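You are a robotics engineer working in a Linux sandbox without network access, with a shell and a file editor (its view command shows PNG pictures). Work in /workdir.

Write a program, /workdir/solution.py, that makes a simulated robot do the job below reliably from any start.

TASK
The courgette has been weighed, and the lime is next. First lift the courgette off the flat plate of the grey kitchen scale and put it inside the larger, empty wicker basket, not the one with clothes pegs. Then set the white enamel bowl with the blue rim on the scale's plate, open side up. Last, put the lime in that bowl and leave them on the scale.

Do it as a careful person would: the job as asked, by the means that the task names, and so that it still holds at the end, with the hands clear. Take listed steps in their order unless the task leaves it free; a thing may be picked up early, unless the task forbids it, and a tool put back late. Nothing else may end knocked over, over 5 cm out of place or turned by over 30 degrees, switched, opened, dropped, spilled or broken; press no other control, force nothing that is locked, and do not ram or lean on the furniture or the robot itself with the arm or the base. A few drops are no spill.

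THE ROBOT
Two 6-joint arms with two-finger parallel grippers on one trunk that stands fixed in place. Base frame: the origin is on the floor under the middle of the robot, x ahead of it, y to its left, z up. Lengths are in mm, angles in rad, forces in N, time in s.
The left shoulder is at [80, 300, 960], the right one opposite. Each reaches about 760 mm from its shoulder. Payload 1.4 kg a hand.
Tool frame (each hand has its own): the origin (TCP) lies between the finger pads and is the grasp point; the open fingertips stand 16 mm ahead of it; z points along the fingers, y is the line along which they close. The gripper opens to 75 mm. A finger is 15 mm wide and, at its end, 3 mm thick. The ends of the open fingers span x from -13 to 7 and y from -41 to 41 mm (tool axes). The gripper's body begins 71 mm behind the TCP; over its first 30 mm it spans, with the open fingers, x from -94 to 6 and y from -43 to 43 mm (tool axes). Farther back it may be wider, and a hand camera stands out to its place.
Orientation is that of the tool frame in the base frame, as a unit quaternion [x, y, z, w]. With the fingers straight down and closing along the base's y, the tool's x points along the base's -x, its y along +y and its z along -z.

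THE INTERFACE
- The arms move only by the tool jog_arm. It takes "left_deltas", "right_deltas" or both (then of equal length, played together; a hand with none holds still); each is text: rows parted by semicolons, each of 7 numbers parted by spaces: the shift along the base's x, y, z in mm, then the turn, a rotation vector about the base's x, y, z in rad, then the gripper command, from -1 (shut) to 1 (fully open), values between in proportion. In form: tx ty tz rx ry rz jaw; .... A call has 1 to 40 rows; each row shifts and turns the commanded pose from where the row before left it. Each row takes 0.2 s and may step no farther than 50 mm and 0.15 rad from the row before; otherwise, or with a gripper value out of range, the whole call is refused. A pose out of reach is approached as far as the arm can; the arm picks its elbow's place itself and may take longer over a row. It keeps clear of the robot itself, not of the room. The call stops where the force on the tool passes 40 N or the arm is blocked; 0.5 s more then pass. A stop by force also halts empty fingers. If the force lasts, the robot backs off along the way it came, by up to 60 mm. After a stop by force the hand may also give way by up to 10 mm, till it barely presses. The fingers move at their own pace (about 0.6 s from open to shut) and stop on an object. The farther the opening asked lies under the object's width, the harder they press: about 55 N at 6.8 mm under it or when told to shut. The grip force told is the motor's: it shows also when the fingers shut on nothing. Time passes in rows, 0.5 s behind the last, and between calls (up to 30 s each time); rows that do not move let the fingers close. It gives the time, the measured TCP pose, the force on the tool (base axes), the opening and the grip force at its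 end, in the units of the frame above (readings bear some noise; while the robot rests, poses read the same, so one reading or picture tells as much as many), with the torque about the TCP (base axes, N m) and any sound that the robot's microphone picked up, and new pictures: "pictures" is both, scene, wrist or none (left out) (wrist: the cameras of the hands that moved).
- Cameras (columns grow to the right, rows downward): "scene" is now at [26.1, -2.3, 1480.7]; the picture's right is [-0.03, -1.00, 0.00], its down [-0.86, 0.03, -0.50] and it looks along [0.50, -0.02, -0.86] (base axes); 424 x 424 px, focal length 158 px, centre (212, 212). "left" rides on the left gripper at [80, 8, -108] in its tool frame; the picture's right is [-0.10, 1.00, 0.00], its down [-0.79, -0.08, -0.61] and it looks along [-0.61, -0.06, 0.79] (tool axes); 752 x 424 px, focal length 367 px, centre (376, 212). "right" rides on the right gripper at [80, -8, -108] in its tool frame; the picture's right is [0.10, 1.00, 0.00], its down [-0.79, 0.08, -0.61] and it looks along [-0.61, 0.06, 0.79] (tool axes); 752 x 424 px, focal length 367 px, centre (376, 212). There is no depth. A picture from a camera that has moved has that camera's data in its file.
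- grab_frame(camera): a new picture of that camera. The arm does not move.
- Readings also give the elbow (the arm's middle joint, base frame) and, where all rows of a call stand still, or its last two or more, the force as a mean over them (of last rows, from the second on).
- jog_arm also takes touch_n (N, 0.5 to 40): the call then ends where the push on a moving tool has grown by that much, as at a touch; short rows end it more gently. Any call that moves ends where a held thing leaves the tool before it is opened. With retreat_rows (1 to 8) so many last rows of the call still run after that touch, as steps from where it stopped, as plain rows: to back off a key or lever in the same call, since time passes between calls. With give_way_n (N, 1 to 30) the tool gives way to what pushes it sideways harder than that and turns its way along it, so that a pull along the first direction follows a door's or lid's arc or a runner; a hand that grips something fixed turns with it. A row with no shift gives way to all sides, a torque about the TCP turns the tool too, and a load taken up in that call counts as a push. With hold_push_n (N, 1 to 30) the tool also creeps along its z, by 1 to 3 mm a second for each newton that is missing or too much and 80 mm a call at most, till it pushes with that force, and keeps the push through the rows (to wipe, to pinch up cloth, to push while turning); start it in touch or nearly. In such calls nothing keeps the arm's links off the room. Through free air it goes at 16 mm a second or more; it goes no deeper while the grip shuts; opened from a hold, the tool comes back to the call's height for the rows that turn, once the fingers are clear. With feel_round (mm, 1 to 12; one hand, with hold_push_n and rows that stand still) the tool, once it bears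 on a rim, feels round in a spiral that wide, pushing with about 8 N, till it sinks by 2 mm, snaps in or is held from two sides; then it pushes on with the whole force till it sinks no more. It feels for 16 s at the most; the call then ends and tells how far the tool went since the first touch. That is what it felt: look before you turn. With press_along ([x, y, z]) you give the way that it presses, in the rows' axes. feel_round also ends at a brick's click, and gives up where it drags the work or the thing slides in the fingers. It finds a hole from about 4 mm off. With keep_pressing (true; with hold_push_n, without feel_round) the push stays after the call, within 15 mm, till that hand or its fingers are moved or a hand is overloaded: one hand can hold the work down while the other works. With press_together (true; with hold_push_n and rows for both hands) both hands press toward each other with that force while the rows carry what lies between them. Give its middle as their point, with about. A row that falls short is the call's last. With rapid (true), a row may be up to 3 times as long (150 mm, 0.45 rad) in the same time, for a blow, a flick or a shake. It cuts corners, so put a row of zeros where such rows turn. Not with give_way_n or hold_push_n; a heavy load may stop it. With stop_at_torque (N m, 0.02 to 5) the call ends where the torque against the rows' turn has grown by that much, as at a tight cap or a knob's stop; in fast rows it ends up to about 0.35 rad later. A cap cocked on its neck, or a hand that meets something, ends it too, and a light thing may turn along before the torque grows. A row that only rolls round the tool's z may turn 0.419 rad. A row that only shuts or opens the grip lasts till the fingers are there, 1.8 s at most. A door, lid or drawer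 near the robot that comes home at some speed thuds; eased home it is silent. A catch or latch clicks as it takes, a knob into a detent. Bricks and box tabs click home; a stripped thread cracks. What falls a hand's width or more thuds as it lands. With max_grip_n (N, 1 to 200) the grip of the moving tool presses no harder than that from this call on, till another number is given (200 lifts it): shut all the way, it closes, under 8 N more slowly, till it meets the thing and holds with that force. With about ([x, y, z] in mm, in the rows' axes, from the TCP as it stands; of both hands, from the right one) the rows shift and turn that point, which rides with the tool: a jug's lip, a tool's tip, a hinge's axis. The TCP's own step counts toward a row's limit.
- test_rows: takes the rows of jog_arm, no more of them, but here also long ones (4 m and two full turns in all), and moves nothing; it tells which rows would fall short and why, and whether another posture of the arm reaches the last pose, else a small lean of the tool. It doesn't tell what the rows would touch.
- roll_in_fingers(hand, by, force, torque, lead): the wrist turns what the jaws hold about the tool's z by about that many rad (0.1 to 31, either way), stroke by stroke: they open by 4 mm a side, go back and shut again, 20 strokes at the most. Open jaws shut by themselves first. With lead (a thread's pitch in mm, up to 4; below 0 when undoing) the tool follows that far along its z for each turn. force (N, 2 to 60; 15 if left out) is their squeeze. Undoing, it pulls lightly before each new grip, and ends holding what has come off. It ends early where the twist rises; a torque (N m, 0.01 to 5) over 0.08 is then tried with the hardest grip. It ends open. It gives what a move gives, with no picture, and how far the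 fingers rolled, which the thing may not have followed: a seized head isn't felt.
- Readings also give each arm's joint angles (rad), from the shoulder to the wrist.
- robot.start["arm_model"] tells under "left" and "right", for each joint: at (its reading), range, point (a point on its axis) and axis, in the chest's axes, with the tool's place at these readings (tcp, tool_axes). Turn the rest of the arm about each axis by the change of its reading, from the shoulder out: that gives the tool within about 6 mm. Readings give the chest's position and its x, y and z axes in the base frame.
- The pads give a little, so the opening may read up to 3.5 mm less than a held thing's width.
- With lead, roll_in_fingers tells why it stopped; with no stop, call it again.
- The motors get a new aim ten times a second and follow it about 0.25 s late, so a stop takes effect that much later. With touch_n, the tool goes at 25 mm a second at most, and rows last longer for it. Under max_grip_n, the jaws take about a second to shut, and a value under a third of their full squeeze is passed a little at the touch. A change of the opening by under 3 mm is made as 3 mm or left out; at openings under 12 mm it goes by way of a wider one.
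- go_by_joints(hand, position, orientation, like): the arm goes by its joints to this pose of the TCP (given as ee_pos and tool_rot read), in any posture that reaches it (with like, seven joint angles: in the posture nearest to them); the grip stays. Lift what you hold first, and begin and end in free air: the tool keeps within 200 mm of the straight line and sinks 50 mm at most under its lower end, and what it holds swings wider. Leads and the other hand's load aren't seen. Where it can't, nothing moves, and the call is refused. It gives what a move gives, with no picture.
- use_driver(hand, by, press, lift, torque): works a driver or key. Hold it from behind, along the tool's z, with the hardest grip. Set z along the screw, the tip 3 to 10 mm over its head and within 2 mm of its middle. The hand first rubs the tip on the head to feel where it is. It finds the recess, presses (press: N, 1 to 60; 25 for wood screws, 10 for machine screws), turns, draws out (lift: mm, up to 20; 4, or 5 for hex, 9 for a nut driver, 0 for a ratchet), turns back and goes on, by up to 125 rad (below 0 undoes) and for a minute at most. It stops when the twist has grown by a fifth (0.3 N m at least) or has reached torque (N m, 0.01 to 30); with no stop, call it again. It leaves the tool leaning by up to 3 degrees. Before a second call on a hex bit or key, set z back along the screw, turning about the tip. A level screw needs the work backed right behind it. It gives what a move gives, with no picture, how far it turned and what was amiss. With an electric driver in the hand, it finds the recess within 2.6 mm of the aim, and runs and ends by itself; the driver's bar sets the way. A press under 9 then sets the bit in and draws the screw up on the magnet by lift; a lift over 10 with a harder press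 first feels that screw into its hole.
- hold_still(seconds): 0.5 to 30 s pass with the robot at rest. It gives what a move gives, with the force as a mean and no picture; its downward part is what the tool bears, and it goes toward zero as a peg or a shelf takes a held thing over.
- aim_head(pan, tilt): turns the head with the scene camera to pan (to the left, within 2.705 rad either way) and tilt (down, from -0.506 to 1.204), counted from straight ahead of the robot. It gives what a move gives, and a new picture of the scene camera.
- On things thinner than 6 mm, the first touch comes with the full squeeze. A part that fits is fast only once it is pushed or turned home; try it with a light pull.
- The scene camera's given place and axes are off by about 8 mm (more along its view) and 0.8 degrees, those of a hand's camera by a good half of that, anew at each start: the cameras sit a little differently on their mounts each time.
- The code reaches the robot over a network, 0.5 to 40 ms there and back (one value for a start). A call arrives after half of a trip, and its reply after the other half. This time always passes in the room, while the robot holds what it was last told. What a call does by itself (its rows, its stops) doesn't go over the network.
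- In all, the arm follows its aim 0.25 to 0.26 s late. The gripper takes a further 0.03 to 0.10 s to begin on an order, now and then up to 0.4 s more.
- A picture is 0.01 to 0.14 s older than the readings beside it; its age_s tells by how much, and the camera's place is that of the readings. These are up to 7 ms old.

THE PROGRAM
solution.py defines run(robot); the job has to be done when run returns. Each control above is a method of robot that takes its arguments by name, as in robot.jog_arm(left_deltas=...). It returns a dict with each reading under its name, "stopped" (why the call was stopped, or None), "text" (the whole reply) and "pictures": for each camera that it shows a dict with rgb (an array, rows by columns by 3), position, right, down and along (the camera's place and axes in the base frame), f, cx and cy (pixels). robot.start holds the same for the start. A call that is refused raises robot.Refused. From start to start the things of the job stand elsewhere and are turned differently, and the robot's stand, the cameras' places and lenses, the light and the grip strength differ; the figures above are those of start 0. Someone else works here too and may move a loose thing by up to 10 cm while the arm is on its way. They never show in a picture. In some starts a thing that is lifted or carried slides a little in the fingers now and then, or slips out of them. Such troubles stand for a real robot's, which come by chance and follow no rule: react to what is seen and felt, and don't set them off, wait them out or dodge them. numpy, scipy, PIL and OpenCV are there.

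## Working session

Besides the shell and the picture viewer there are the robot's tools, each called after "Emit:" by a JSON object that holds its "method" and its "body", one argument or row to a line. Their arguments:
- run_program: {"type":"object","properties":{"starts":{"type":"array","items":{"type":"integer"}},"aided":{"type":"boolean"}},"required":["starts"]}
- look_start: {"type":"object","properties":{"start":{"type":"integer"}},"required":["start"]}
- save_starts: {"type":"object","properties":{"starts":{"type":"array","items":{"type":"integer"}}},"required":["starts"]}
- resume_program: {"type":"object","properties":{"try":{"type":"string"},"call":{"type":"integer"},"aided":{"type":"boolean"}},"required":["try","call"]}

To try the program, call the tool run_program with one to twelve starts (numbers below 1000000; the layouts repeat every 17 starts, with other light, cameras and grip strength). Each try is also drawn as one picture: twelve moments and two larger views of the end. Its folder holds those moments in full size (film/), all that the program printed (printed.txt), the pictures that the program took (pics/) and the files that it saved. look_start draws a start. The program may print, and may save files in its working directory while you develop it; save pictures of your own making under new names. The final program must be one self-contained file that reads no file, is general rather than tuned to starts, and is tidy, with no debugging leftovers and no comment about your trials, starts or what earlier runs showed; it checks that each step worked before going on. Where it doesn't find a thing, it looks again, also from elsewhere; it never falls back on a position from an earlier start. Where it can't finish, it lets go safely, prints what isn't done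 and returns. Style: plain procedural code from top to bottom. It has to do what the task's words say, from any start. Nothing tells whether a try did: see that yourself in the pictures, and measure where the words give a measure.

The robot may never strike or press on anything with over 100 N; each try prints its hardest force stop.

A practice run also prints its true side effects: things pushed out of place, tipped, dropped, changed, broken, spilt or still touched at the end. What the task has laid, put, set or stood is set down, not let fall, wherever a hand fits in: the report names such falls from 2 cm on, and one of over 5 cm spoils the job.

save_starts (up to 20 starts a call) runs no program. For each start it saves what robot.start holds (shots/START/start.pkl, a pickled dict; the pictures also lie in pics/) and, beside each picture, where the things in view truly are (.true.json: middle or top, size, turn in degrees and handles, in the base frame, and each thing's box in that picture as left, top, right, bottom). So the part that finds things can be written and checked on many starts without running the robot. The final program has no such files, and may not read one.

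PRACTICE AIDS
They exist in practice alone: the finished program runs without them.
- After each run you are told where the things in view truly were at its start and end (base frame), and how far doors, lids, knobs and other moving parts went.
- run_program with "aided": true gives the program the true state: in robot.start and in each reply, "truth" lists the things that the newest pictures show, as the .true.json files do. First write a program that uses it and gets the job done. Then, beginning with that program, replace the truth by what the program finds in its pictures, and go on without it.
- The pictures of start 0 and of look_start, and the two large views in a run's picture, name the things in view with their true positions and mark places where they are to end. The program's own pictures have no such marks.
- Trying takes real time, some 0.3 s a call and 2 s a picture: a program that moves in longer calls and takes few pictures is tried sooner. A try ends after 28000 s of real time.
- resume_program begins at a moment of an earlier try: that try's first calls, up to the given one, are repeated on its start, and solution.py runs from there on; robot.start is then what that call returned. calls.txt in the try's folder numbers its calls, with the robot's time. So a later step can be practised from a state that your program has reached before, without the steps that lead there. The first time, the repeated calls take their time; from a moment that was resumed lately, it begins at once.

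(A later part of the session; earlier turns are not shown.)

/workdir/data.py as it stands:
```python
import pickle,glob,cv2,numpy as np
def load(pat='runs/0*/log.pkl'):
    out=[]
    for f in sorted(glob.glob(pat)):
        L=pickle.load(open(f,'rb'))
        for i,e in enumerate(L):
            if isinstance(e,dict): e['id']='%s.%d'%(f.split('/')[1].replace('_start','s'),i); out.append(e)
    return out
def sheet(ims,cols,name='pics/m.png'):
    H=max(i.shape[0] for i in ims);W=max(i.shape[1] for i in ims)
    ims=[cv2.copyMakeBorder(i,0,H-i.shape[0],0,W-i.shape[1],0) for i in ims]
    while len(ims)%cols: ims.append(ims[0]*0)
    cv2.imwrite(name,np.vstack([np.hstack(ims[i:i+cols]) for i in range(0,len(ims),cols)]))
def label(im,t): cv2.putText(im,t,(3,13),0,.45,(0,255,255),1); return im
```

Emit:
{"method": "run_program", "body": {
  "starts": [70001,70002,70003,70004,70005,70006,70007,70008,70009,70010,70011,70012]
}}

```text
start 70001: the program ran to its end; ended at 193 s after 107 calls; force stops 0; side effects: none; picture: runs/038_start70001/film.png
truly, at the start (base frame, mm): courgette middle [500.0, -21.0, 966.0], turned -90.0 degrees; mending basket middle [506.0, -352.0, 965.0], turned -19.0 degrees; enamel bowl middle [504.0, 432.0, 961.0], turned 26.0 degrees; kitchen scale pan top [508.0, -21.0, 943.0], turned -90.0 degrees; lime middle [414.0, 169.0, 948.0], turned 179.0 degrees; kitchen scale middle [490.0, -21.0, 934.0], turned -90.0 degrees; card laundry ticket middle [660.0, 310.0, 925.0], turned -90.0 degrees; laundry pod middle [684.0, -170.0, 933.0], turned -76.0 degrees; cells drawer middle [667.0, 295.0, 772.0], slid to 0.0 (shut 0.0, open 460.0); pegs drawer middle [667.0, -360.0, 772.0], slid to 0.2 (shut 0.0, open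 460.0); leak alarm middle [483.0, 750.0, 938.0], turned -90.0 degrees; card laundry ticket middle [720.0, 310.0, 925.0], turned -95.0 degrees
truly, at the end (base frame, mm): courgette middle [510.0, -364.0, 955.0], turned -171.0 degrees; mending basket middle [506.0, -352.0, 965.0], turned -19.0 degrees; enamel bowl middle [516.0, -20.0, 979.0], turned 21.0 degrees; kitchen scale pan top [508.0, -21.0, 943.0], turned -90.0 degrees; lime middle [528.0, -37.0, 970.0], turned 162.0 degrees; rechargeable cell middle [461.0, 591.0, 932.0], turned -96.0 degrees; rechargeable cell middle [511.0, 591.0, 932.0], turned -89.0 degrees
truly, parts that move: cells drawer slides from 0 (shut) to 460 (open) mm: 0 at the start, 0 to 0 on the way, 0 at the end; pegs drawer slides from 0 (shut) to 460 (open) mm: 0.2 at the start, 0.2 to 0.2 on the way, 0.2 at the end; peg leg ck turns from 0 (shut) to 17 (open) degrees: -0 at the start, -0 to -0 on the way, -0 at the end; peg leg cn turns from 0 (shut) to 17 (open) degrees: -0 at the start, -0 to -0 on the way, -0 at the end; peg leg cl turns from 0 (shut) to 17 (open) degrees: -0 at the start, -0 to -0 on the way, -0 at the end; peg leg co turns from 0 (shut) to 17 (open) degrees: -0 at the start, -0 to -0 on the way, -0 at the end; kitchen scale tare button slides from 0 (shut) to 2 (open) mm: -0 at the start, -0 to -0 on the way, -0 at the end; moisture meter switch turns from 0 (shut) to 36 (open) degrees: -0 at the start, -0 to -0 on the way, -0 at the end

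start 70002: the program ran to its end; ended at 201 s after 107 calls; force stops 0; side effects: none; picture: runs/038_start70002/film.png
truly, at the start (base frame, mm): courgette middle [600.0, 21.0, 966.0], turned -90.0 degrees; mending basket middle [584.0, -340.0, 965.0], turned -54.0 degrees; enamel bowl middle [600.0, 353.0, 961.0], turned -87.0 degrees; kitchen scale pan top [608.0, 21.0, 943.0], turned -90.0 degrees; lime middle [574.0, 178.0, 948.0], turned -51.0 degrees; kitchen scale middle [590.0, 21.0, 934.0], turned -90.0 degrees; card laundry ticket middle [760.0, 310.0, 925.0], turned -90.0 degrees; cells drawer middle [767.0, 295.0, 772.0], slid to 0.0 (shut 0.0, open 460.0); card laundry ticket middle [820.0, 310.0, 925.0], turned -95.0 degrees
truly, at the end (base frame, mm): courgette middle [588.0, -346.0, 954.0], turned -79.0 degrees; mending basket middle [584.0, -340.0, 965.0], turned -54.0 degrees; enamel bowl middle [601.0, 24.0, 979.0], turned -85.0 degrees; kitchen scale pan top [608.0, 21.0, 943.0], turned -90.0 degrees; lime middle [616.0, 13.0, 970.0], turned -37.0 degrees
truly, parts that move: cells drawer slides from 0 (shut) to 460 (open) mm: 0 at the start, 0 to 0 on the way, 0 at the end; peg leg cn turns from 0 (shut) to 17 (open) degrees: -0 at the start, -0 to -0 on the way, -0 at the end; peg leg co turns from 0 (shut) to 17 (open) degrees: -0 at the start, -0 to -0 on the way, -0 at the end; pegs drawer slides from 0 (shut) to 460 (open) mm: 0.2 at the start, 0.2 to 0.2 on the way, 0.2 at the end; peg leg ck turns from 0 (shut) to 17 (open) degrees: -0 at the start, -0 to -0 on the way, -0 at the end; peg leg cl turns from 0 (shut) to 17 (open) degrees: -0 at the start, -0 to -0 on the way, -0 at the end; kitchen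 scale tare button slides from 0 (shut) to 2 (open) mm: -0 at the start, -0 to -0 on the way, -0 at the end; button press ram slides from 0 (shut) to 64 (open) mm: 0 at the start, 0 to 0 on the way, 0 at the end

start 70003: the program ran to its end; ended at 201 s after 114 calls; force stops 0; side effects: none; picture: runs/038_start70003/film.png
truly, at the start (base frame, mm): courgette middle [600.0, -95.0, 966.0], turned -90.0 degrees; mending basket middle [566.0, -341.0, 965.0], turned -7.0 degrees; enamel bowl middle [562.0, 330.0, 961.0], turned -168.0 degrees; kitchen scale pan top [608.0, -95.0, 943.0], turned -90.0 degrees; lime middle [638.0, 85.0, 948.0], turned 24.0 degrees; kitchen scale middle [590.0, -95.0, 934.0], turned -90.0 degrees; rechargeable cell middle [611.0, 591.0, 932.0], turned -89.0 degrees
truly, at the end (base frame, mm): courgette middle [572.0, -344.0, 954.0], turned -158.0 degrees; mending basket middle [567.0, -340.0, 965.0], turned -6.0 degrees; enamel bowl middle [611.0, -100.0, 979.0], turned 165.0 degrees; kitchen scale pan top [608.0, -95.0, 943.0], turned -90.0 degrees; lime middle [624.0, -89.0, 970.0], turned 4.0 degrees
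truly, parts that move: pegs drawer slides from 0 (shut) to 460 (open) mm: 0.2 at the start, 0.2 to 0.2 on the way, 0.2 at the end; kitchen scale tare button slides from 0 (shut) to 2 (open) mm: -0 at the start, -0 to -0 on the way, -0 at the end; moisture meter switch turns from 0 (shut) to 36 (open) degrees: -0 at the start, -0 to -0 on the way, -0 at the end; peg leg cn turns from 0 (shut) to 17 (open) degrees: -0 at the start, -0 to -0 on the way, -0 at the end; peg leg cl turns from 0 (shut) to 17 (open) degrees: -0 at the start, -0 to -0 on the way, -0 at the end; peg leg co turns from 0 (shut) to 17 (open) degrees: -0 at the start, -0 to -0 on the way, -0 at the end; peg leg ck turns from 0 (shut) to 17 (open) degrees: -0 at the start, -0 to -0 on the way, -0 at the end; cells drawer slides from 0 (shut) to 460 (open) mm: 0 at the start, 0 to 0 on the way, 0 at the end

start 70004: the program ran to its end; ended at 190 s after 106 calls; force stops 0; side effects: none; picture: runs/038_start70004/film.png
truly, at the start (base frame, mm): courgette middle [500.0, -22.0, 966.0], turned -90.0 degrees; mending basket middle [494.0, -342.0, 965.0], turned -155.0 degrees; enamel bowl middle [507.0, 420.0, 961.0], turned 60.0 degrees; kitchen scale pan top [508.0, -22.0, 943.0], turned -90.0 degrees; lime middle [465.0, 156.0, 948.0], turned 62.0 degrees; card laundry ticket middle [660.0, 410.0, 925.0], turned -90.0 degrees; kitchen scale middle [490.0, -22.0, 934.0], turned -90.0 degrees; card laundry ticket middle [720.0, 410.0, 925.0], turned -95.0 degrees; cells drawer middle [667.0, 395.0, 772.0], slid to 0.0 (shut 0.0, open 460.0)
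truly, at the end (base frame, mm): courgette middle [499.0, -340.0, 954.0], turned -125.0 degrees; mending basket middle [494.0, -341.0, 965.0], turned -155.0 degrees; enamel bowl middle [513.0, -32.0, 979.0], turned 68.0 degrees; kitchen scale pan top [508.0, -22.0, 943.0], turned -90.0 degrees; lime middle [528.0, -24.0, 970.0], turned 58.0 degrees; rechargeable cell middle [461.0, 691.0, 932.0], turned -96.0 degrees; rechargeable cell middle [511.0, 691.0, 932.0], turned -89.0 degrees; yellow duster middle [533.0, -811.0, 926.0], its own corners [[414.0, -731.0, 926.0], [449.0, -925.0, 926.0], [645.0, -890.0, 926.0], [610.0, -696.0, 926.0]], 100% lying open
truly, parts that move: cells drawer slides from 0 (shut) to 460 (open) mm: 0 at the start, 0 to 0 on the way, 0 at the end; peg leg cn turns from 0 (shut) to 17 (open) degrees: -0 at the start, -0 to -0 on the way, -0 at the end; peg leg ck turns from 0 (shut) to 17 (open) degrees: -0 at the start, -0 to -0 on the way, -0 at the end; peg leg co turns from 0 (shut) to 17 (open) degrees: -0 at the start, -0 to -0 on the way, -0 at the end; peg leg cl turns from 0 (shut) to 17 (open) degrees: -0 at the start, -0 to -0 on the way, -0 at the end; pegs drawer slides from 0 (shut) to 460 (open) mm: 0.2 at the start, 0.2 to 0.2 on the way, 0.2 at the end; kitchen scale tare button slides from 0 (shut) to 2 (open) mm: -0 at the start, -0 to -0 on the way, -0 at the end; moisture meter switch turns from 0 (shut) to 36 (open) degrees: -0 at the start, -0 to -0 on the way, -0 at the end

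start 70005: the program ran to its end; ended at 215 s after 111 calls; force stops 0; side effects: none; picture: runs/038_start70005/film.png
truly, at the start (base frame, mm): courgette middle [600.0, 19.0, 966.0], turned -90.0 degrees; mending basket middle [613.0, -306.0, 965.0], turned 104.0 degrees; enamel bowl middle [597.0, 398.0, 961.0], turned 40.0 degrees; kitchen scale pan top [608.0, 19.0, 943.0], turned -90.0 degrees; lime middle [569.0, 199.0, 948.0], turned -1.0 degrees; kitchen scale middle [590.0, 19.0, 934.0], turned -90.0 degrees; card laundry ticket middle [760.0, 310.0, 925.0], turned -90.0 degrees; cells drawer middle [767.0, 295.0, 772.0], slid to 0.0 (shut 0.0, open 460.0); pegs drawer middle [767.0, -360.0, 772.0], slid to 0.2 (shut 0.0, open 460.0); laundry pod middle [784.0, -170.0, 933.0], turned -76.0 degrees; card laundry ticket middle [820.0, 310.0, 925.0], turned -95.0 degrees
truly, at the end (base frame, mm): courgette middle [611.0, -299.0, 954.0], turned 133.0 degrees; mending basket middle [613.0, -306.0, 965.0], turned 103.0 degrees; enamel bowl middle [612.0, 14.0, 979.0], turned 47.0 degrees; kitchen scale pan top [608.0, 19.0, 943.0], turned -90.0 degrees; lime middle [626.0, 2.0, 970.0], turned -19.0 degrees
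truly, parts that move: cells drawer slides from 0 (shut) to 460 (open) mm: 0 at the start, 0 to 0 on the way, 0 at the end; pegs drawer slides from 0 (shut) to 460 (open) mm: 0.2 at the start, 0.2 to 0.2 on the way, 0.2 at the end; peg leg ck turns from 0 (shut) to 17 (open) degrees: -0 at the start, -0 to -0 on the way, -0 at the end; peg leg cl turns from 0 (shut) to 17 (open) degrees: -0 at the start, -0 to -0 on the way, -0 at the end; peg leg cn turns from 0 (shut) to 17 (open) degrees: -0 at the start, -0 to -0 on the way, -0 at the end; kitchen scale tare button slides from 0 (shut) to 2 (open) mm: -0 at the start, -0 to -0 on the way, -0 at the end; moisture meter switch turns from 0 (shut) to 36 (open) degrees: -0 at the start, -0 to -0 on the way, -0 at the end; pods drawer slides from 0 (shut) to 460 (open) mm: 0 at the start, 0 to 0 on the way, 0 at the end

start 70006: the program ran to its end; ended at 199 s after 111 calls; force stops 0; side effects: none; picture: runs/038_start70006/film.png
truly, at the start (base frame, mm): courgette middle [550.0, -59.0, 966.0], turned -90.0 degrees; mending basket middle [551.0, -457.0, 965.0], turned -32.0 degrees; enamel bowl middle [531.0, 295.0, 961.0], turned -26.0 degrees; kitchen scale pan top [558.0, -59.0, 943.0], turned -90.0 degrees; lime middle [510.0, 100.0, 948.0], turned 39.0 degrees; kitchen scale middle [540.0, -59.0, 934.0], turned -90.0 degrees; card laundry ticket middle [710.0, 360.0, 925.0], turned -90.0 degrees; pegs drawer middle [717.0, -310.0, 772.0], slid to 0.2 (shut 0.0, open 460.0); cells drawer middle [717.0, 345.0, 772.0], slid to 0.0 (shut 0.0, open 460.0); rechargeable cell middle [561.0, 641.0, 932.0], turned -89.0 degrees
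truly, at the end (base frame, mm): courgette middle [556.0, -462.0, 954.0], turned -56.0 degrees; mending basket middle [551.0, -457.0, 965.0], turned -32.0 degrees; enamel bowl middle [568.0, -61.0, 979.0], turned -6.0 degrees; kitchen scale pan top [558.0, -59.0, 943.0], turned -90.0 degrees; lime middle [573.0, -59.0, 970.0], turned 32.0 degrees; rechargeable cell middle [511.0, 641.0, 932.0], turned -96.0 degrees; rechargeable cell middle [561.0, 641.0, 932.0], turned -89.0 degrees
truly, parts that move: pegs drawer slides from 0 (shut) to 460 (open) mm: 0.2 at the start, 0.2 to 0.2 on the way, 0.2 at the end; cells drawer slides from 0 (shut) to 460 (open) mm: 0 at the start, 0 to 0 on the way, 0 at the end; peg leg cn turns from 0 (shut) to 17 (open) degrees: -0 at the start, -0 to -0 on the way, -0 at the end; peg leg ck turns from 0 (shut) to 17 (open) degrees: -0 at the start, -0 to -0 on the way, -0 at the end; peg leg co turns from 0 (shut) to 17 (open) degrees: -0 at the start, -0 to -0 on the way, -0 at the end; peg leg cl turns from 0 (shut) to 17 (open) degrees: -0 at the start, -0 to -0 on the way, -0 at the end; kitchen scale tare button slides from 0 (shut) to 2 (open) mm: -0 at the start, -0 to -0 on the way, -0 at the end; moisture meter switch turns from 0 (shut) to 36 (open) degrees: -0 at the start, -0 to -0 on the way, -0 at the end

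start 70007: the program ran to its end; ended at 194 s after 114 calls; force stops 0; side effects: none; picture: runs/038_start70007/film.png
truly, at the start (base frame, mm): courgette middle [600.0, -89.0, 966.0], turned -90.0 degrees; mending basket middle [592.0, -397.0, 965.0], turned -103.0 degrees; enamel bowl middle [553.0, 324.0, 961.0], turned 16.0 degrees; kitchen scale pan top [608.0, -89.0, 943.0], turned -90.0 degrees; lime middle [501.0, 55.0, 948.0], turned 5.0 degrees; kitchen scale middle [590.0, -89.0, 934.0], turned -90.0 degrees; pegs drawer middle [767.0, -360.0, 772.0], slid to 0.2 (shut 0.0, open 460.0); laundry pod middle [784.0, -170.0, 933.0], turned -76.0 degrees; rechargeable cell middle [611.0, 591.0, 932.0], turned -89.0 degrees; laundry pod middle [710.0, -259.0, 583.0], turned -90.0 degrees
truly, at the end (base frame, mm): courgette middle [593.0, -406.0, 954.0], turned -131.0 degrees; mending basket middle [592.0, -397.0, 965.0], turned -103.0 degrees; enamel bowl middle [603.0, -85.0, 979.0], turned 16.0 degrees; kitchen scale pan top [608.0, -89.0, 943.0], turned -90.0 degrees; lime middle [618.0, -81.0, 970.0], turned 17.0 degrees; rechargeable cell middle [561.0, 591.0, 932.0], turned -96.0 degrees
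truly, parts that move: pegs drawer slides from 0 (shut) to 460 (open) mm: 0.2 at the start, 0.2 to 0.2 on the way, 0.2 at the end; kitchen scale tare button slides from 0 (shut) to 2 (open) mm: -0 at the start, -0 to -0 on the way, -0 at the end; peg leg cn turns from 0 (shut) to 17 (open) degrees: -0 at the start, -0 to -0 on the way, -0 at the end; peg leg ck turns from 0 (shut) to 17 (open) degrees: -0 at the start, -0 to -0 on the way, -0 at the end; peg leg cl turns from 0 (shut) to 17 (open) degrees: -0 at the start, -0 to -0 on the way, -0 at the end; peg leg co turns from 0 (shut) to 17 (open) degrees: -0 at the start, -0 to -0 on the way, -0 at the end; moisture meter switch turns from 0 (shut) to 36 (open) degrees: -0 at the start, -0 to -0 on the way, -0 at the end; cells drawer slides from 0 (shut) to 460 (open) mm: 0 at the start, 0 to 0 on the way, 0 at the end

start 70008: the program ran to its end; ended at 196 s after 107 calls; force stops 0; side effects: none; picture: runs/038_start70008/film.png
truly, at the start (base frame, mm): courgette middle [650.0, 43.0, 966.0], turned -90.0 degrees; mending basket middle [635.0, -298.0, 965.0], turned 30.0 degrees; enamel bowl middle [676.0, 450.0, 961.0], turned 3.0 degrees; kitchen scale pan top [658.0, 43.0, 943.0], turned -90.0 degrees; lime middle [546.0, 179.0, 948.0], turned -113.0 degrees; kitchen scale middle [640.0, 43.0, 934.0], turned -90.0 degrees; card laundry ticket middle [810.0, 360.0, 925.0], turned -90.0 degrees; cells drawer middle [817.0, 345.0, 772.0], slid to 0.0 (shut 0.0, open 460.0)
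truly, at the end (base frame, mm): courgette middle [639.0, -303.0, 960.0], turned -112.0 degrees; mending basket middle [635.0, -298.0, 965.0], turned 30.0 degrees; enamel bowl middle [654.0, 38.0, 979.0], turned -15.0 degrees; kitchen scale pan top [658.0, 43.0, 943.0], turned -90.0 degrees; lime middle [672.0, 34.0, 970.0], turned -171.0 degrees
truly, parts that move: cells drawer slides from 0 (shut) to 460 (open) mm: 0 at the start, 0 to 0 on the way, 0 at the end; pegs drawer slides from 0 (shut) to 460 (open) mm: 0.2 at the start, 0.2 to 0.2 on the way, 0.2 at the end; kitchen scale tare button slides from 0 (shut) to 2 (open) mm: -0 at the start, -0 to -0 on the way, -0 at the end; peg leg ck turns from 0 (shut) to 17 (open) degrees: -0 at the start, -0 to -0 on the way, -0 at the end; peg leg cl turns from 0 (shut) to 17 (open) degrees: -0 at the start, -0 to -0 on the way, -0 at the end; moisture meter switch turns from 0 (shut) to 36 (open) degrees: -0 at the start, -0 to -0 on the way, -0 at the end; pods drawer slides from 0 (shut) to 460 (open) mm: 0 at the start, 0 to 0 on the way, 0 at the end; peg leg cn turns from 0 (shut) to 17 (open) degrees: -0 at the start, -0 to -0 on the way, -0 at the end

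start 70009: the program ran to its end; ended at 191 s after 107 calls; force stops 0; side effects: none; picture: runs/038_start70009/film.png
truly, at the start (base frame, mm): courgette middle [550.0, -95.0, 966.0], turned -90.0 degrees; mending basket middle [545.0, -411.0, 965.0], turned 160.0 degrees; enamel bowl middle [494.0, 330.0, 961.0], turned 106.0 degrees; kitchen scale pan top [558.0, -95.0, 943.0], turned -90.0 degrees; lime middle [608.0, 78.0, 948.0], turned 118.0 degrees; kitchen scale middle [540.0, -95.0, 934.0], turned -90.0 degrees; rechargeable cell middle [561.0, 591.0, 932.0], turned -89.0 degrees; card laundry ticket middle [710.0, 310.0, 925.0], turned -90.0 degrees; cells drawer middle [717.0, 295.0, 772.0], slid to 0.0 (shut 0.0, open 460.0); pegs drawer middle [717.0, -360.0, 772.0], slid to 0.2 (shut 0.0, open 460.0); laundry pod middle [734.0, -170.0, 933.0], turned -76.0 degrees
truly, at the end (base frame, mm): courgette middle [548.0, -402.0, 954.0], turned -170.0 degrees; mending basket middle [548.0, -410.0, 965.0], turned 160.0 degrees; enamel bowl middle [567.0, -100.0, 979.0], turned 94.0 degrees; kitchen scale pan top [558.0, -95.0, 943.0], turned -90.0 degrees; lime middle [582.0, -109.0, 970.0], turned 138.0 degrees; rechargeable cell middle [511.0, 591.0, 932.0], turned -96.0 degrees; leak alarm middle [533.0, 750.0, 938.0], turned -90.0 degrees; rechargeable cell middle [561.0, 591.0, 932.0], turned -89.0 degrees
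truly, parts that move: cells drawer slides from 0 (shut) to 460 (open) mm: 0 at the start, 0 to 0 on the way, 0 at the end; pegs drawer slides from 0 (shut) to 460 (open) mm: 0.2 at the start, 0.2 to 0.2 on the way, 0.2 at the end; peg leg cn turns from 0 (shut) to 17 (open) degrees: -0 at the start, -0 to -0 on the way, -0 at the end; peg leg co turns from 0 (shut) to 17 (open) degrees: -0 at the start, -0 to -0 on the way, -0 at the end; kitchen scale tare button slides from 0 (shut) to 2 (open) mm: -0 at the start, -0 to -0 on the way, -0 at the end; moisture meter switch turns from 0 (shut) to 36 (open) degrees: -0 at the start, -0 to -0 on the way, -0 at the end; pods drawer slides from 0 (shut) to 460 (open) mm: 0 at the start, 0 to 0 on the way, 0 at the end; peg leg cm turns from 0 (shut) to 17 (open) degrees: -0 at the start, -0 to -0 on the way, -0 at the end

start 70010: the program ran to its end; ended at 194 s after 109 calls; force stops 0; side effects: none; picture: runs/038_start70010/film.png
truly, at the start (base frame, mm): courgette middle [600.0, -34.0, 966.0], turned -90.0 degrees; mending basket middle [558.0, -346.0, 965.0], turned 79.0 degrees; enamel bowl middle [614.0, 368.0, 961.0], turned 152.0 degrees; kitchen scale pan top [608.0, -34.0, 943.0], turned -90.0 degrees; lime middle [612.0, 117.0, 948.0], turned 160.0 degrees; card laundry ticket middle [760.0, 260.0, 925.0], turned -90.0 degrees; kitchen scale middle [590.0, -34.0, 934.0], turned -90.0 degrees; cells drawer middle [767.0, 245.0, 772.0], slid to 0.0 (shut 0.0, open 460.0); card laundry ticket middle [820.0, 260.0, 925.0], turned -95.0 degrees; leak alarm middle [583.0, 700.0, 938.0], turned -90.0 degrees; laundry pod middle [639.0, -313.0, 583.0], turned -90.0 degrees
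truly, at the end (base frame, mm): courgette middle [563.0, -356.0, 954.0], turned -129.0 degrees; mending basket middle [558.0, -346.0, 965.0], turned 79.0 degrees; enamel bowl middle [618.0, -38.0, 979.0], turned 148.0 degrees; kitchen scale pan top [608.0, -34.0, 943.0], turned -90.0 degrees; lime middle [633.0, -46.0, 970.0], turned 167.0 degrees; rechargeable cell middle [561.0, 541.0, 932.0], turned -96.0 degrees
truly, parts that move: cells drawer slides from 0 (shut) to 460 (open) mm: 0 at the start, 0 to 0 on the way, 0 at the end; kitchen scale tare button slides from 0 (shut) to 2 (open) mm: -0 at the start, -0 to -0 on the way, -0 at the end; peg leg ck turns from 0 (shut) to 17 (open) degrees: -0 at the start, -0 to -0 on the way, -0 at the end; peg leg cl turns from 0 (shut) to 17 (open) degrees: -0 at the start, -0 to -0 on the way, -0 at the end; peg leg cn turns from 0 (shut) to 17 (open) degrees: -0 at the start, -0 to -0 on the way, -0 at the end; pegs drawer slides from 0 (shut) to 460 (open) mm: 0.2 at the start, 0.2 to 0.2 on the way, 0.2 at the end; pods drawer slides from 0 (shut) to 460 (open) mm: 0 at the start, 0 to 0 on the way, 0 at the end; moisture meter switch turns from 0 (shut) to 36 (open) degrees: -0 at the start, -0 to -0 on the way, -0 at the end

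start 70011: the program ran to its end; ended at 205 s after 116 calls; force stops 0; side effects: none; picture: runs/038_start70011/film.png
truly, at the start (base frame, mm): courgette middle [585.0, 0.0, 966.0], turned -90.0 degrees; mending basket middle [549.0, -360.0, 965.0], turned 12.0 degrees; enamel bowl middle [500.0, 366.0, 961.0], turned -11.0 degrees; kitchen scale pan top [593.0, 0.0, 943.0], turned -90.0 degrees; lime middle [550.0, 176.0, 948.0], turned 0.0 degrees; kitchen scale middle [575.0, 0.0, 934.0], turned -90.0 degrees; card laundry ticket middle [710.0, 360.0, 925.0], turned -90.0 degrees; pegs drawer middle [717.0, -310.0, 772.0], slid to 0.2 (shut 0.0, open 460.0); cells drawer middle [717.0, 345.0, 772.0], slid to 0.0 (shut 0.0, open 460.0); rechargeable cell middle [561.0, 641.0, 932.0], turned -89.0 degrees
truly, at the end (base frame, mm): courgette middle [548.0, -361.0, 954.0], turned -139.0 degrees; mending basket middle [549.0, -359.0, 965.0], turned 12.0 degrees; enamel bowl middle [603.0, -9.0, 979.0], turned 3.0 degrees; kitchen scale pan top [593.0, 0.0, 943.0], turned -90.0 degrees; lime middle [623.0, -32.0, 970.0], turned -36.0 degrees; rechargeable cell middle [511.0, 641.0, 932.0], turned -96.0 degrees; rechargeable cell middle [561.0, 641.0, 932.0], turned -89.0 degrees; leak alarm middle [533.0, 800.0, 938.0], turned -90.0 degrees
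truly, parts that move: pegs drawer slides from 0 (shut) to 460 (open) mm: 0.2 at the start, 0.2 to 0.2 on the way, 0.2 at the end; cells drawer slides from 0 (shut) to 460 (open) mm: 0 at the start, 0 to 0 on the way, 0 at the end; peg leg cn turns from 0 (shut) to 17 (open) degrees: -0 at the start, -0 to -0 on the way, -0 at the end; peg leg co turns from 0 (shut) to 17 (open) degrees: -0 at the start, -0 to -0 on the way, -0 at the end; kitchen scale tare button slides from 0 (shut) to 2 (open) mm: -0 at the start, -0 to -0 on the way, -0 at the end; peg leg ck turns from 0 (shut) to 17 (open) degrees: -0 at the start, -0 to -0 on the way, -0 at the end; peg leg cl turns from 0 (shut) to 17 (open) degrees: -0 at the start, -0 to -0 on the way, -0 at the end; tealights drawer slides from 0 (shut) to 460 (open) mm: 0 at the start, 0 to 0 on the way, 0 at the end

start 70012: the program ran to its end; ended at 247 s after 137 calls; force stops 0; side effects: none; picture: runs/038_start70012/film.png
truly, at the start (base frame, mm): courgette middle [600.0, -124.0, 966.0], turned -90.0 degrees; mending basket middle [590.0, -459.0, 965.0], turned -135.0 degrees; enamel bowl middle [565.0, 230.0, 961.0], turned 130.0 degrees; kitchen scale pan top [608.0, -124.0, 943.0], turned -90.0 degrees; lime middle [501.0, 13.0, 948.0], turned 177.0 degrees; kitchen scale middle [590.0, -124.0, 934.0], turned -90.0 degrees; card laundry ticket middle [760.0, 310.0, 925.0], turned -90.0 degrees; cells drawer middle [767.0, 295.0, 772.0], slid to 0.0 (shut 0.0, open 460.0); pegs drawer middle [767.0, -360.0, 772.0], slid to 0.2 (shut 0.0, open 460.0); laundry pod middle [784.0, -170.0, 933.0], turned -76.0 degrees; card laundry ticket middle [820.0, 310.0, 925.0], turned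 -95.0 degrees
truly, at the end (base frame, mm): courgette middle [590.0, -460.0, 954.0], turned -102.0 degrees; mending basket middle [590.0, -459.0, 965.0], turned -135.0 degrees; enamel bowl middle [606.0, -126.0, 979.0], turned 125.0 degrees; kitchen scale pan top [608.0, -124.0, 943.0], turned -90.0 degrees; lime middle [608.0, -129.0, 970.0], turned 178.0 degrees; rechargeable cell middle [561.0, 591.0, 932.0], turned -96.0 degrees
truly, parts that move: cells drawer slides from 0 (shut) to 460 (open) mm: 0 at the start, 0 to 0 on the way, 0 at the end; pegs drawer slides from 0 (shut) to 460 (open) mm: 0.2 at the start, 0.2 to 0.2 on the way, 0.2 at the end; peg leg cn turns from 0 (shut) to 17 (open) degrees: -0 at the start, -0 to -0 on the way, -0 at the end; peg leg ck turns from 0 (shut) to 17 (open) degrees: -0 at the start, -0 to -0 on the way, -0 at the end; peg leg co turns from 0 (shut) to 17 (open) degrees: -0 at the start, -0 to -0 on the way, -0 at the end; peg leg cl turns from 0 (shut) to 17 (open) degrees: -0 at the start, -0 to -0 on the way, -0 at the end; kitchen scale tare button slides from 0 (shut) to 2 (open) mm: -0 at the start, -0 to -0 on the way, -0 at the end; moisture meter switch turns from 0 (shut) to 36 (open) degrees: -0 at the start, -0 to -0 on the way, -0 at the end
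```

```bash
cd /workdir; cat runs/038_*/printed.txt; head -3 runs/038_start70012/calls.txt | cut -c1-250; grep -il "left the\|stopped\|thud" runs/038_*/calls.txt; for d in runs/038_*; do echo $d $(grep -c max_grip $d/calls.txt); done; grep -n -i "max_grip\|left the\|stopped\|thud" runs/038_start70012/calls.txt | cut -c1-220; ls runs/038_start70012/film
```

```text
1 1.8 s jog_arm
2 3.2 s jog_arm
3 6.1 s jog_arm
runs/038_start70001 0
runs/038_start70002 0
runs/038_start70003 0
runs/038_start70004 0
runs/038_start70005 0
runs/038_start70006 0
runs/038_start70007 0
runs/038_start70008 0
runs/038_start70009 0
runs/038_start70010 0
runs/038_start70011 0
runs/038_start70012 0
00_0s.png
01_28s.png
02_40s.png
03_54s.png
04_78s.png
05_90s.png
06_110s.png
07_134s.png
08_162s.png
09_194s.png
10_227s.png
11_247s.png
```

View /workdir/runs/038_start70012/film.png

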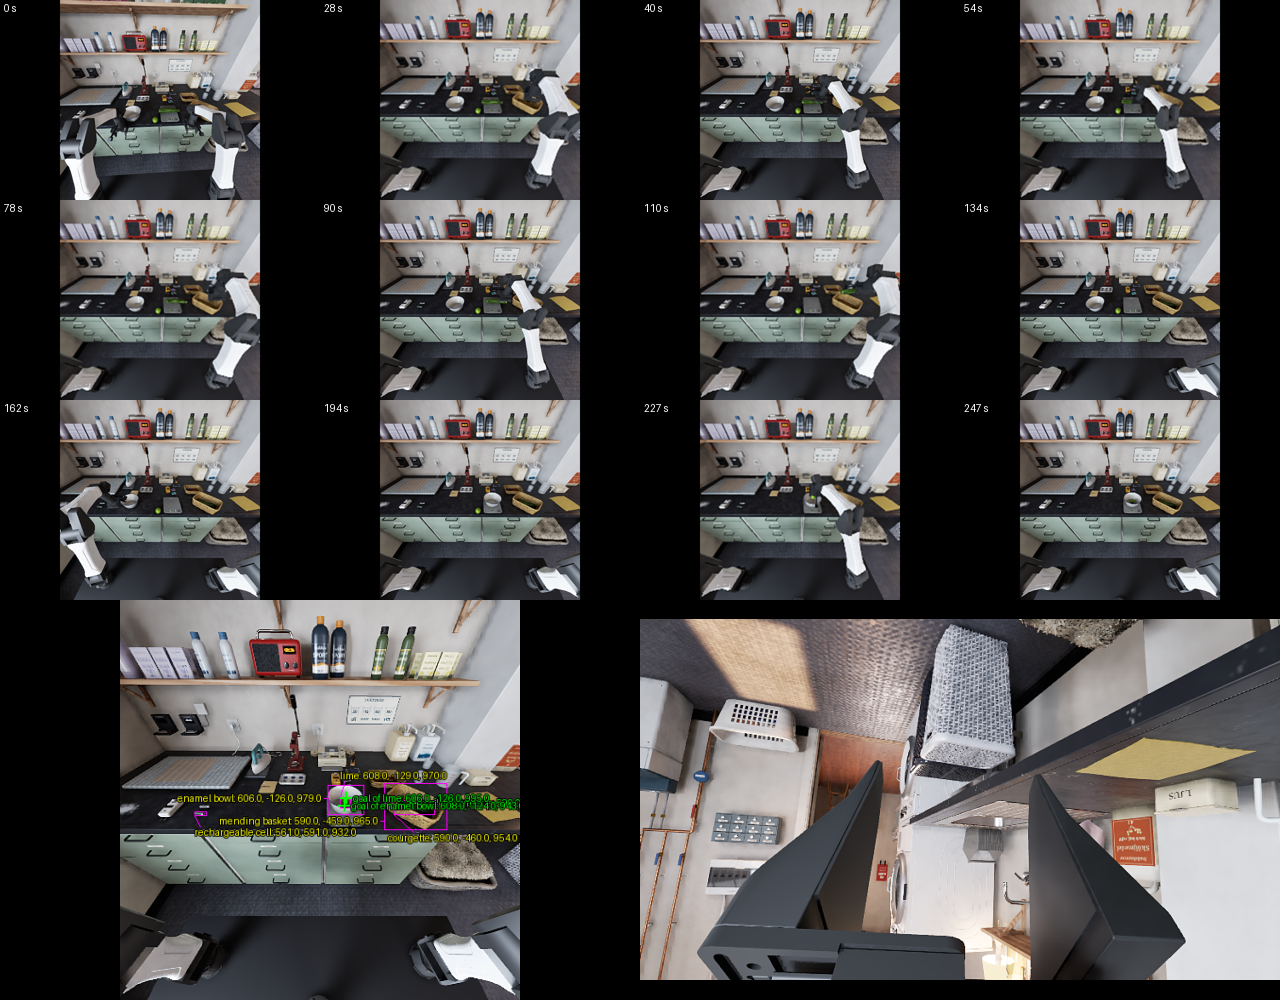

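View /workdir/runs/038_start70008/film.png

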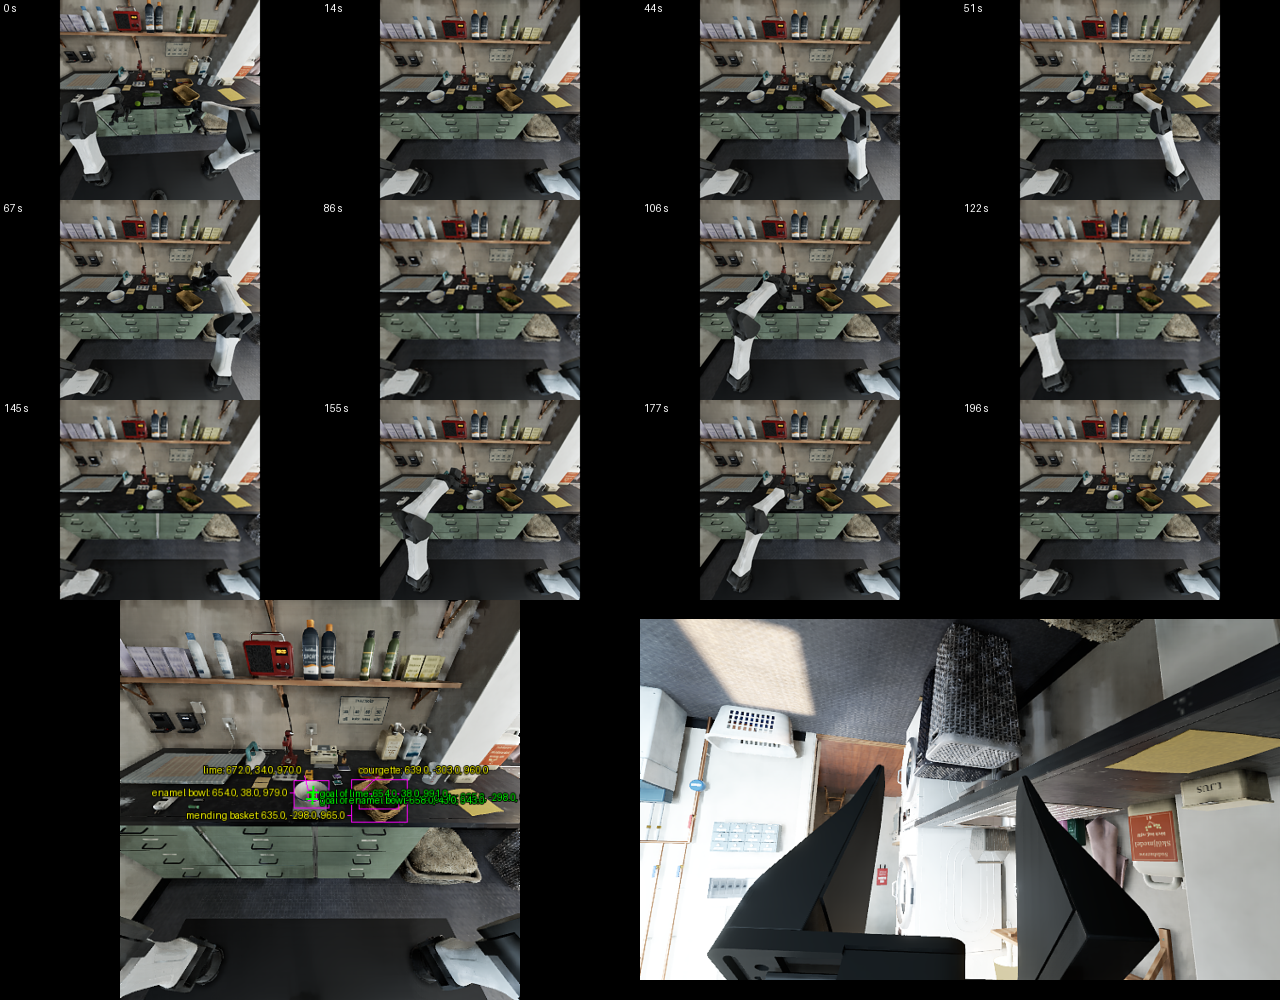

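```bash
cd /workdir; sed -n 20,42p runs/038_start70012/calls.txt | tr '\n' ';'; ls runs/038_start70012/pics | grep png | head -24 | tr '\n' ' '; python - <<'E'
from data import *
import os
d='runs/038_start70012/pics/'
fs=[f for f in sorted(os.listdir(d)) if f.endswith('png') and 18<=int(f[:3])<=42]
ims=[]
for f in fs:
    im=cv2.imread(d+f)
    im=cv2.resize(im[160:272,170:370],(400,224),interpolation=cv2.INTER_CUBIC) if 'scene' in f else cv2.resize(im,(400,224),interpolation=cv2.INTER_AREA)
    ims.append(label(im,f))
sheet(ims[:12],3)
E
```

```text
20 44.5 s jog_arm;21 45.4 s jog_arm;22 46.4 s aim_head;23 47.5 s aim_head;24 47.9 s grab_frame;25 50.1 s jog_arm;26 51.1 s jog_arm;27 53.8 s jog_arm;28 55.7 s jog_arm;29 55.7 s grab_frame;30 59.0 s jog_arm;31 60.5 s jog_arm;32 61.8 s jog_arm;33 66.1 s jog_arm;34 66.8 s go_by_joints;35 67.8 s aim_head;36 78.1 s jog_arm;37 79.1 s aim_head;38 79.3 s grab_frame;39 87.1 s jog_arm;40 88.1 s aim_head;41 89.3 s jog_arm;42 90.3 s aim_head;000_left.png 000_right.png 000_scene.png 011_scene.png 014_scene.png 015_right.png 018_scene.png 020_scene.png 021_scene.png 022_right.png 026_scene.png 027_scene.png 028_right.png 034_right.png 042_scene.png 045_scene.png 046_right.png 049_scene.png 051_scene.png 052_scene.png 053_right.png 057_scene.png 058_scene.png 059_right.png 
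```

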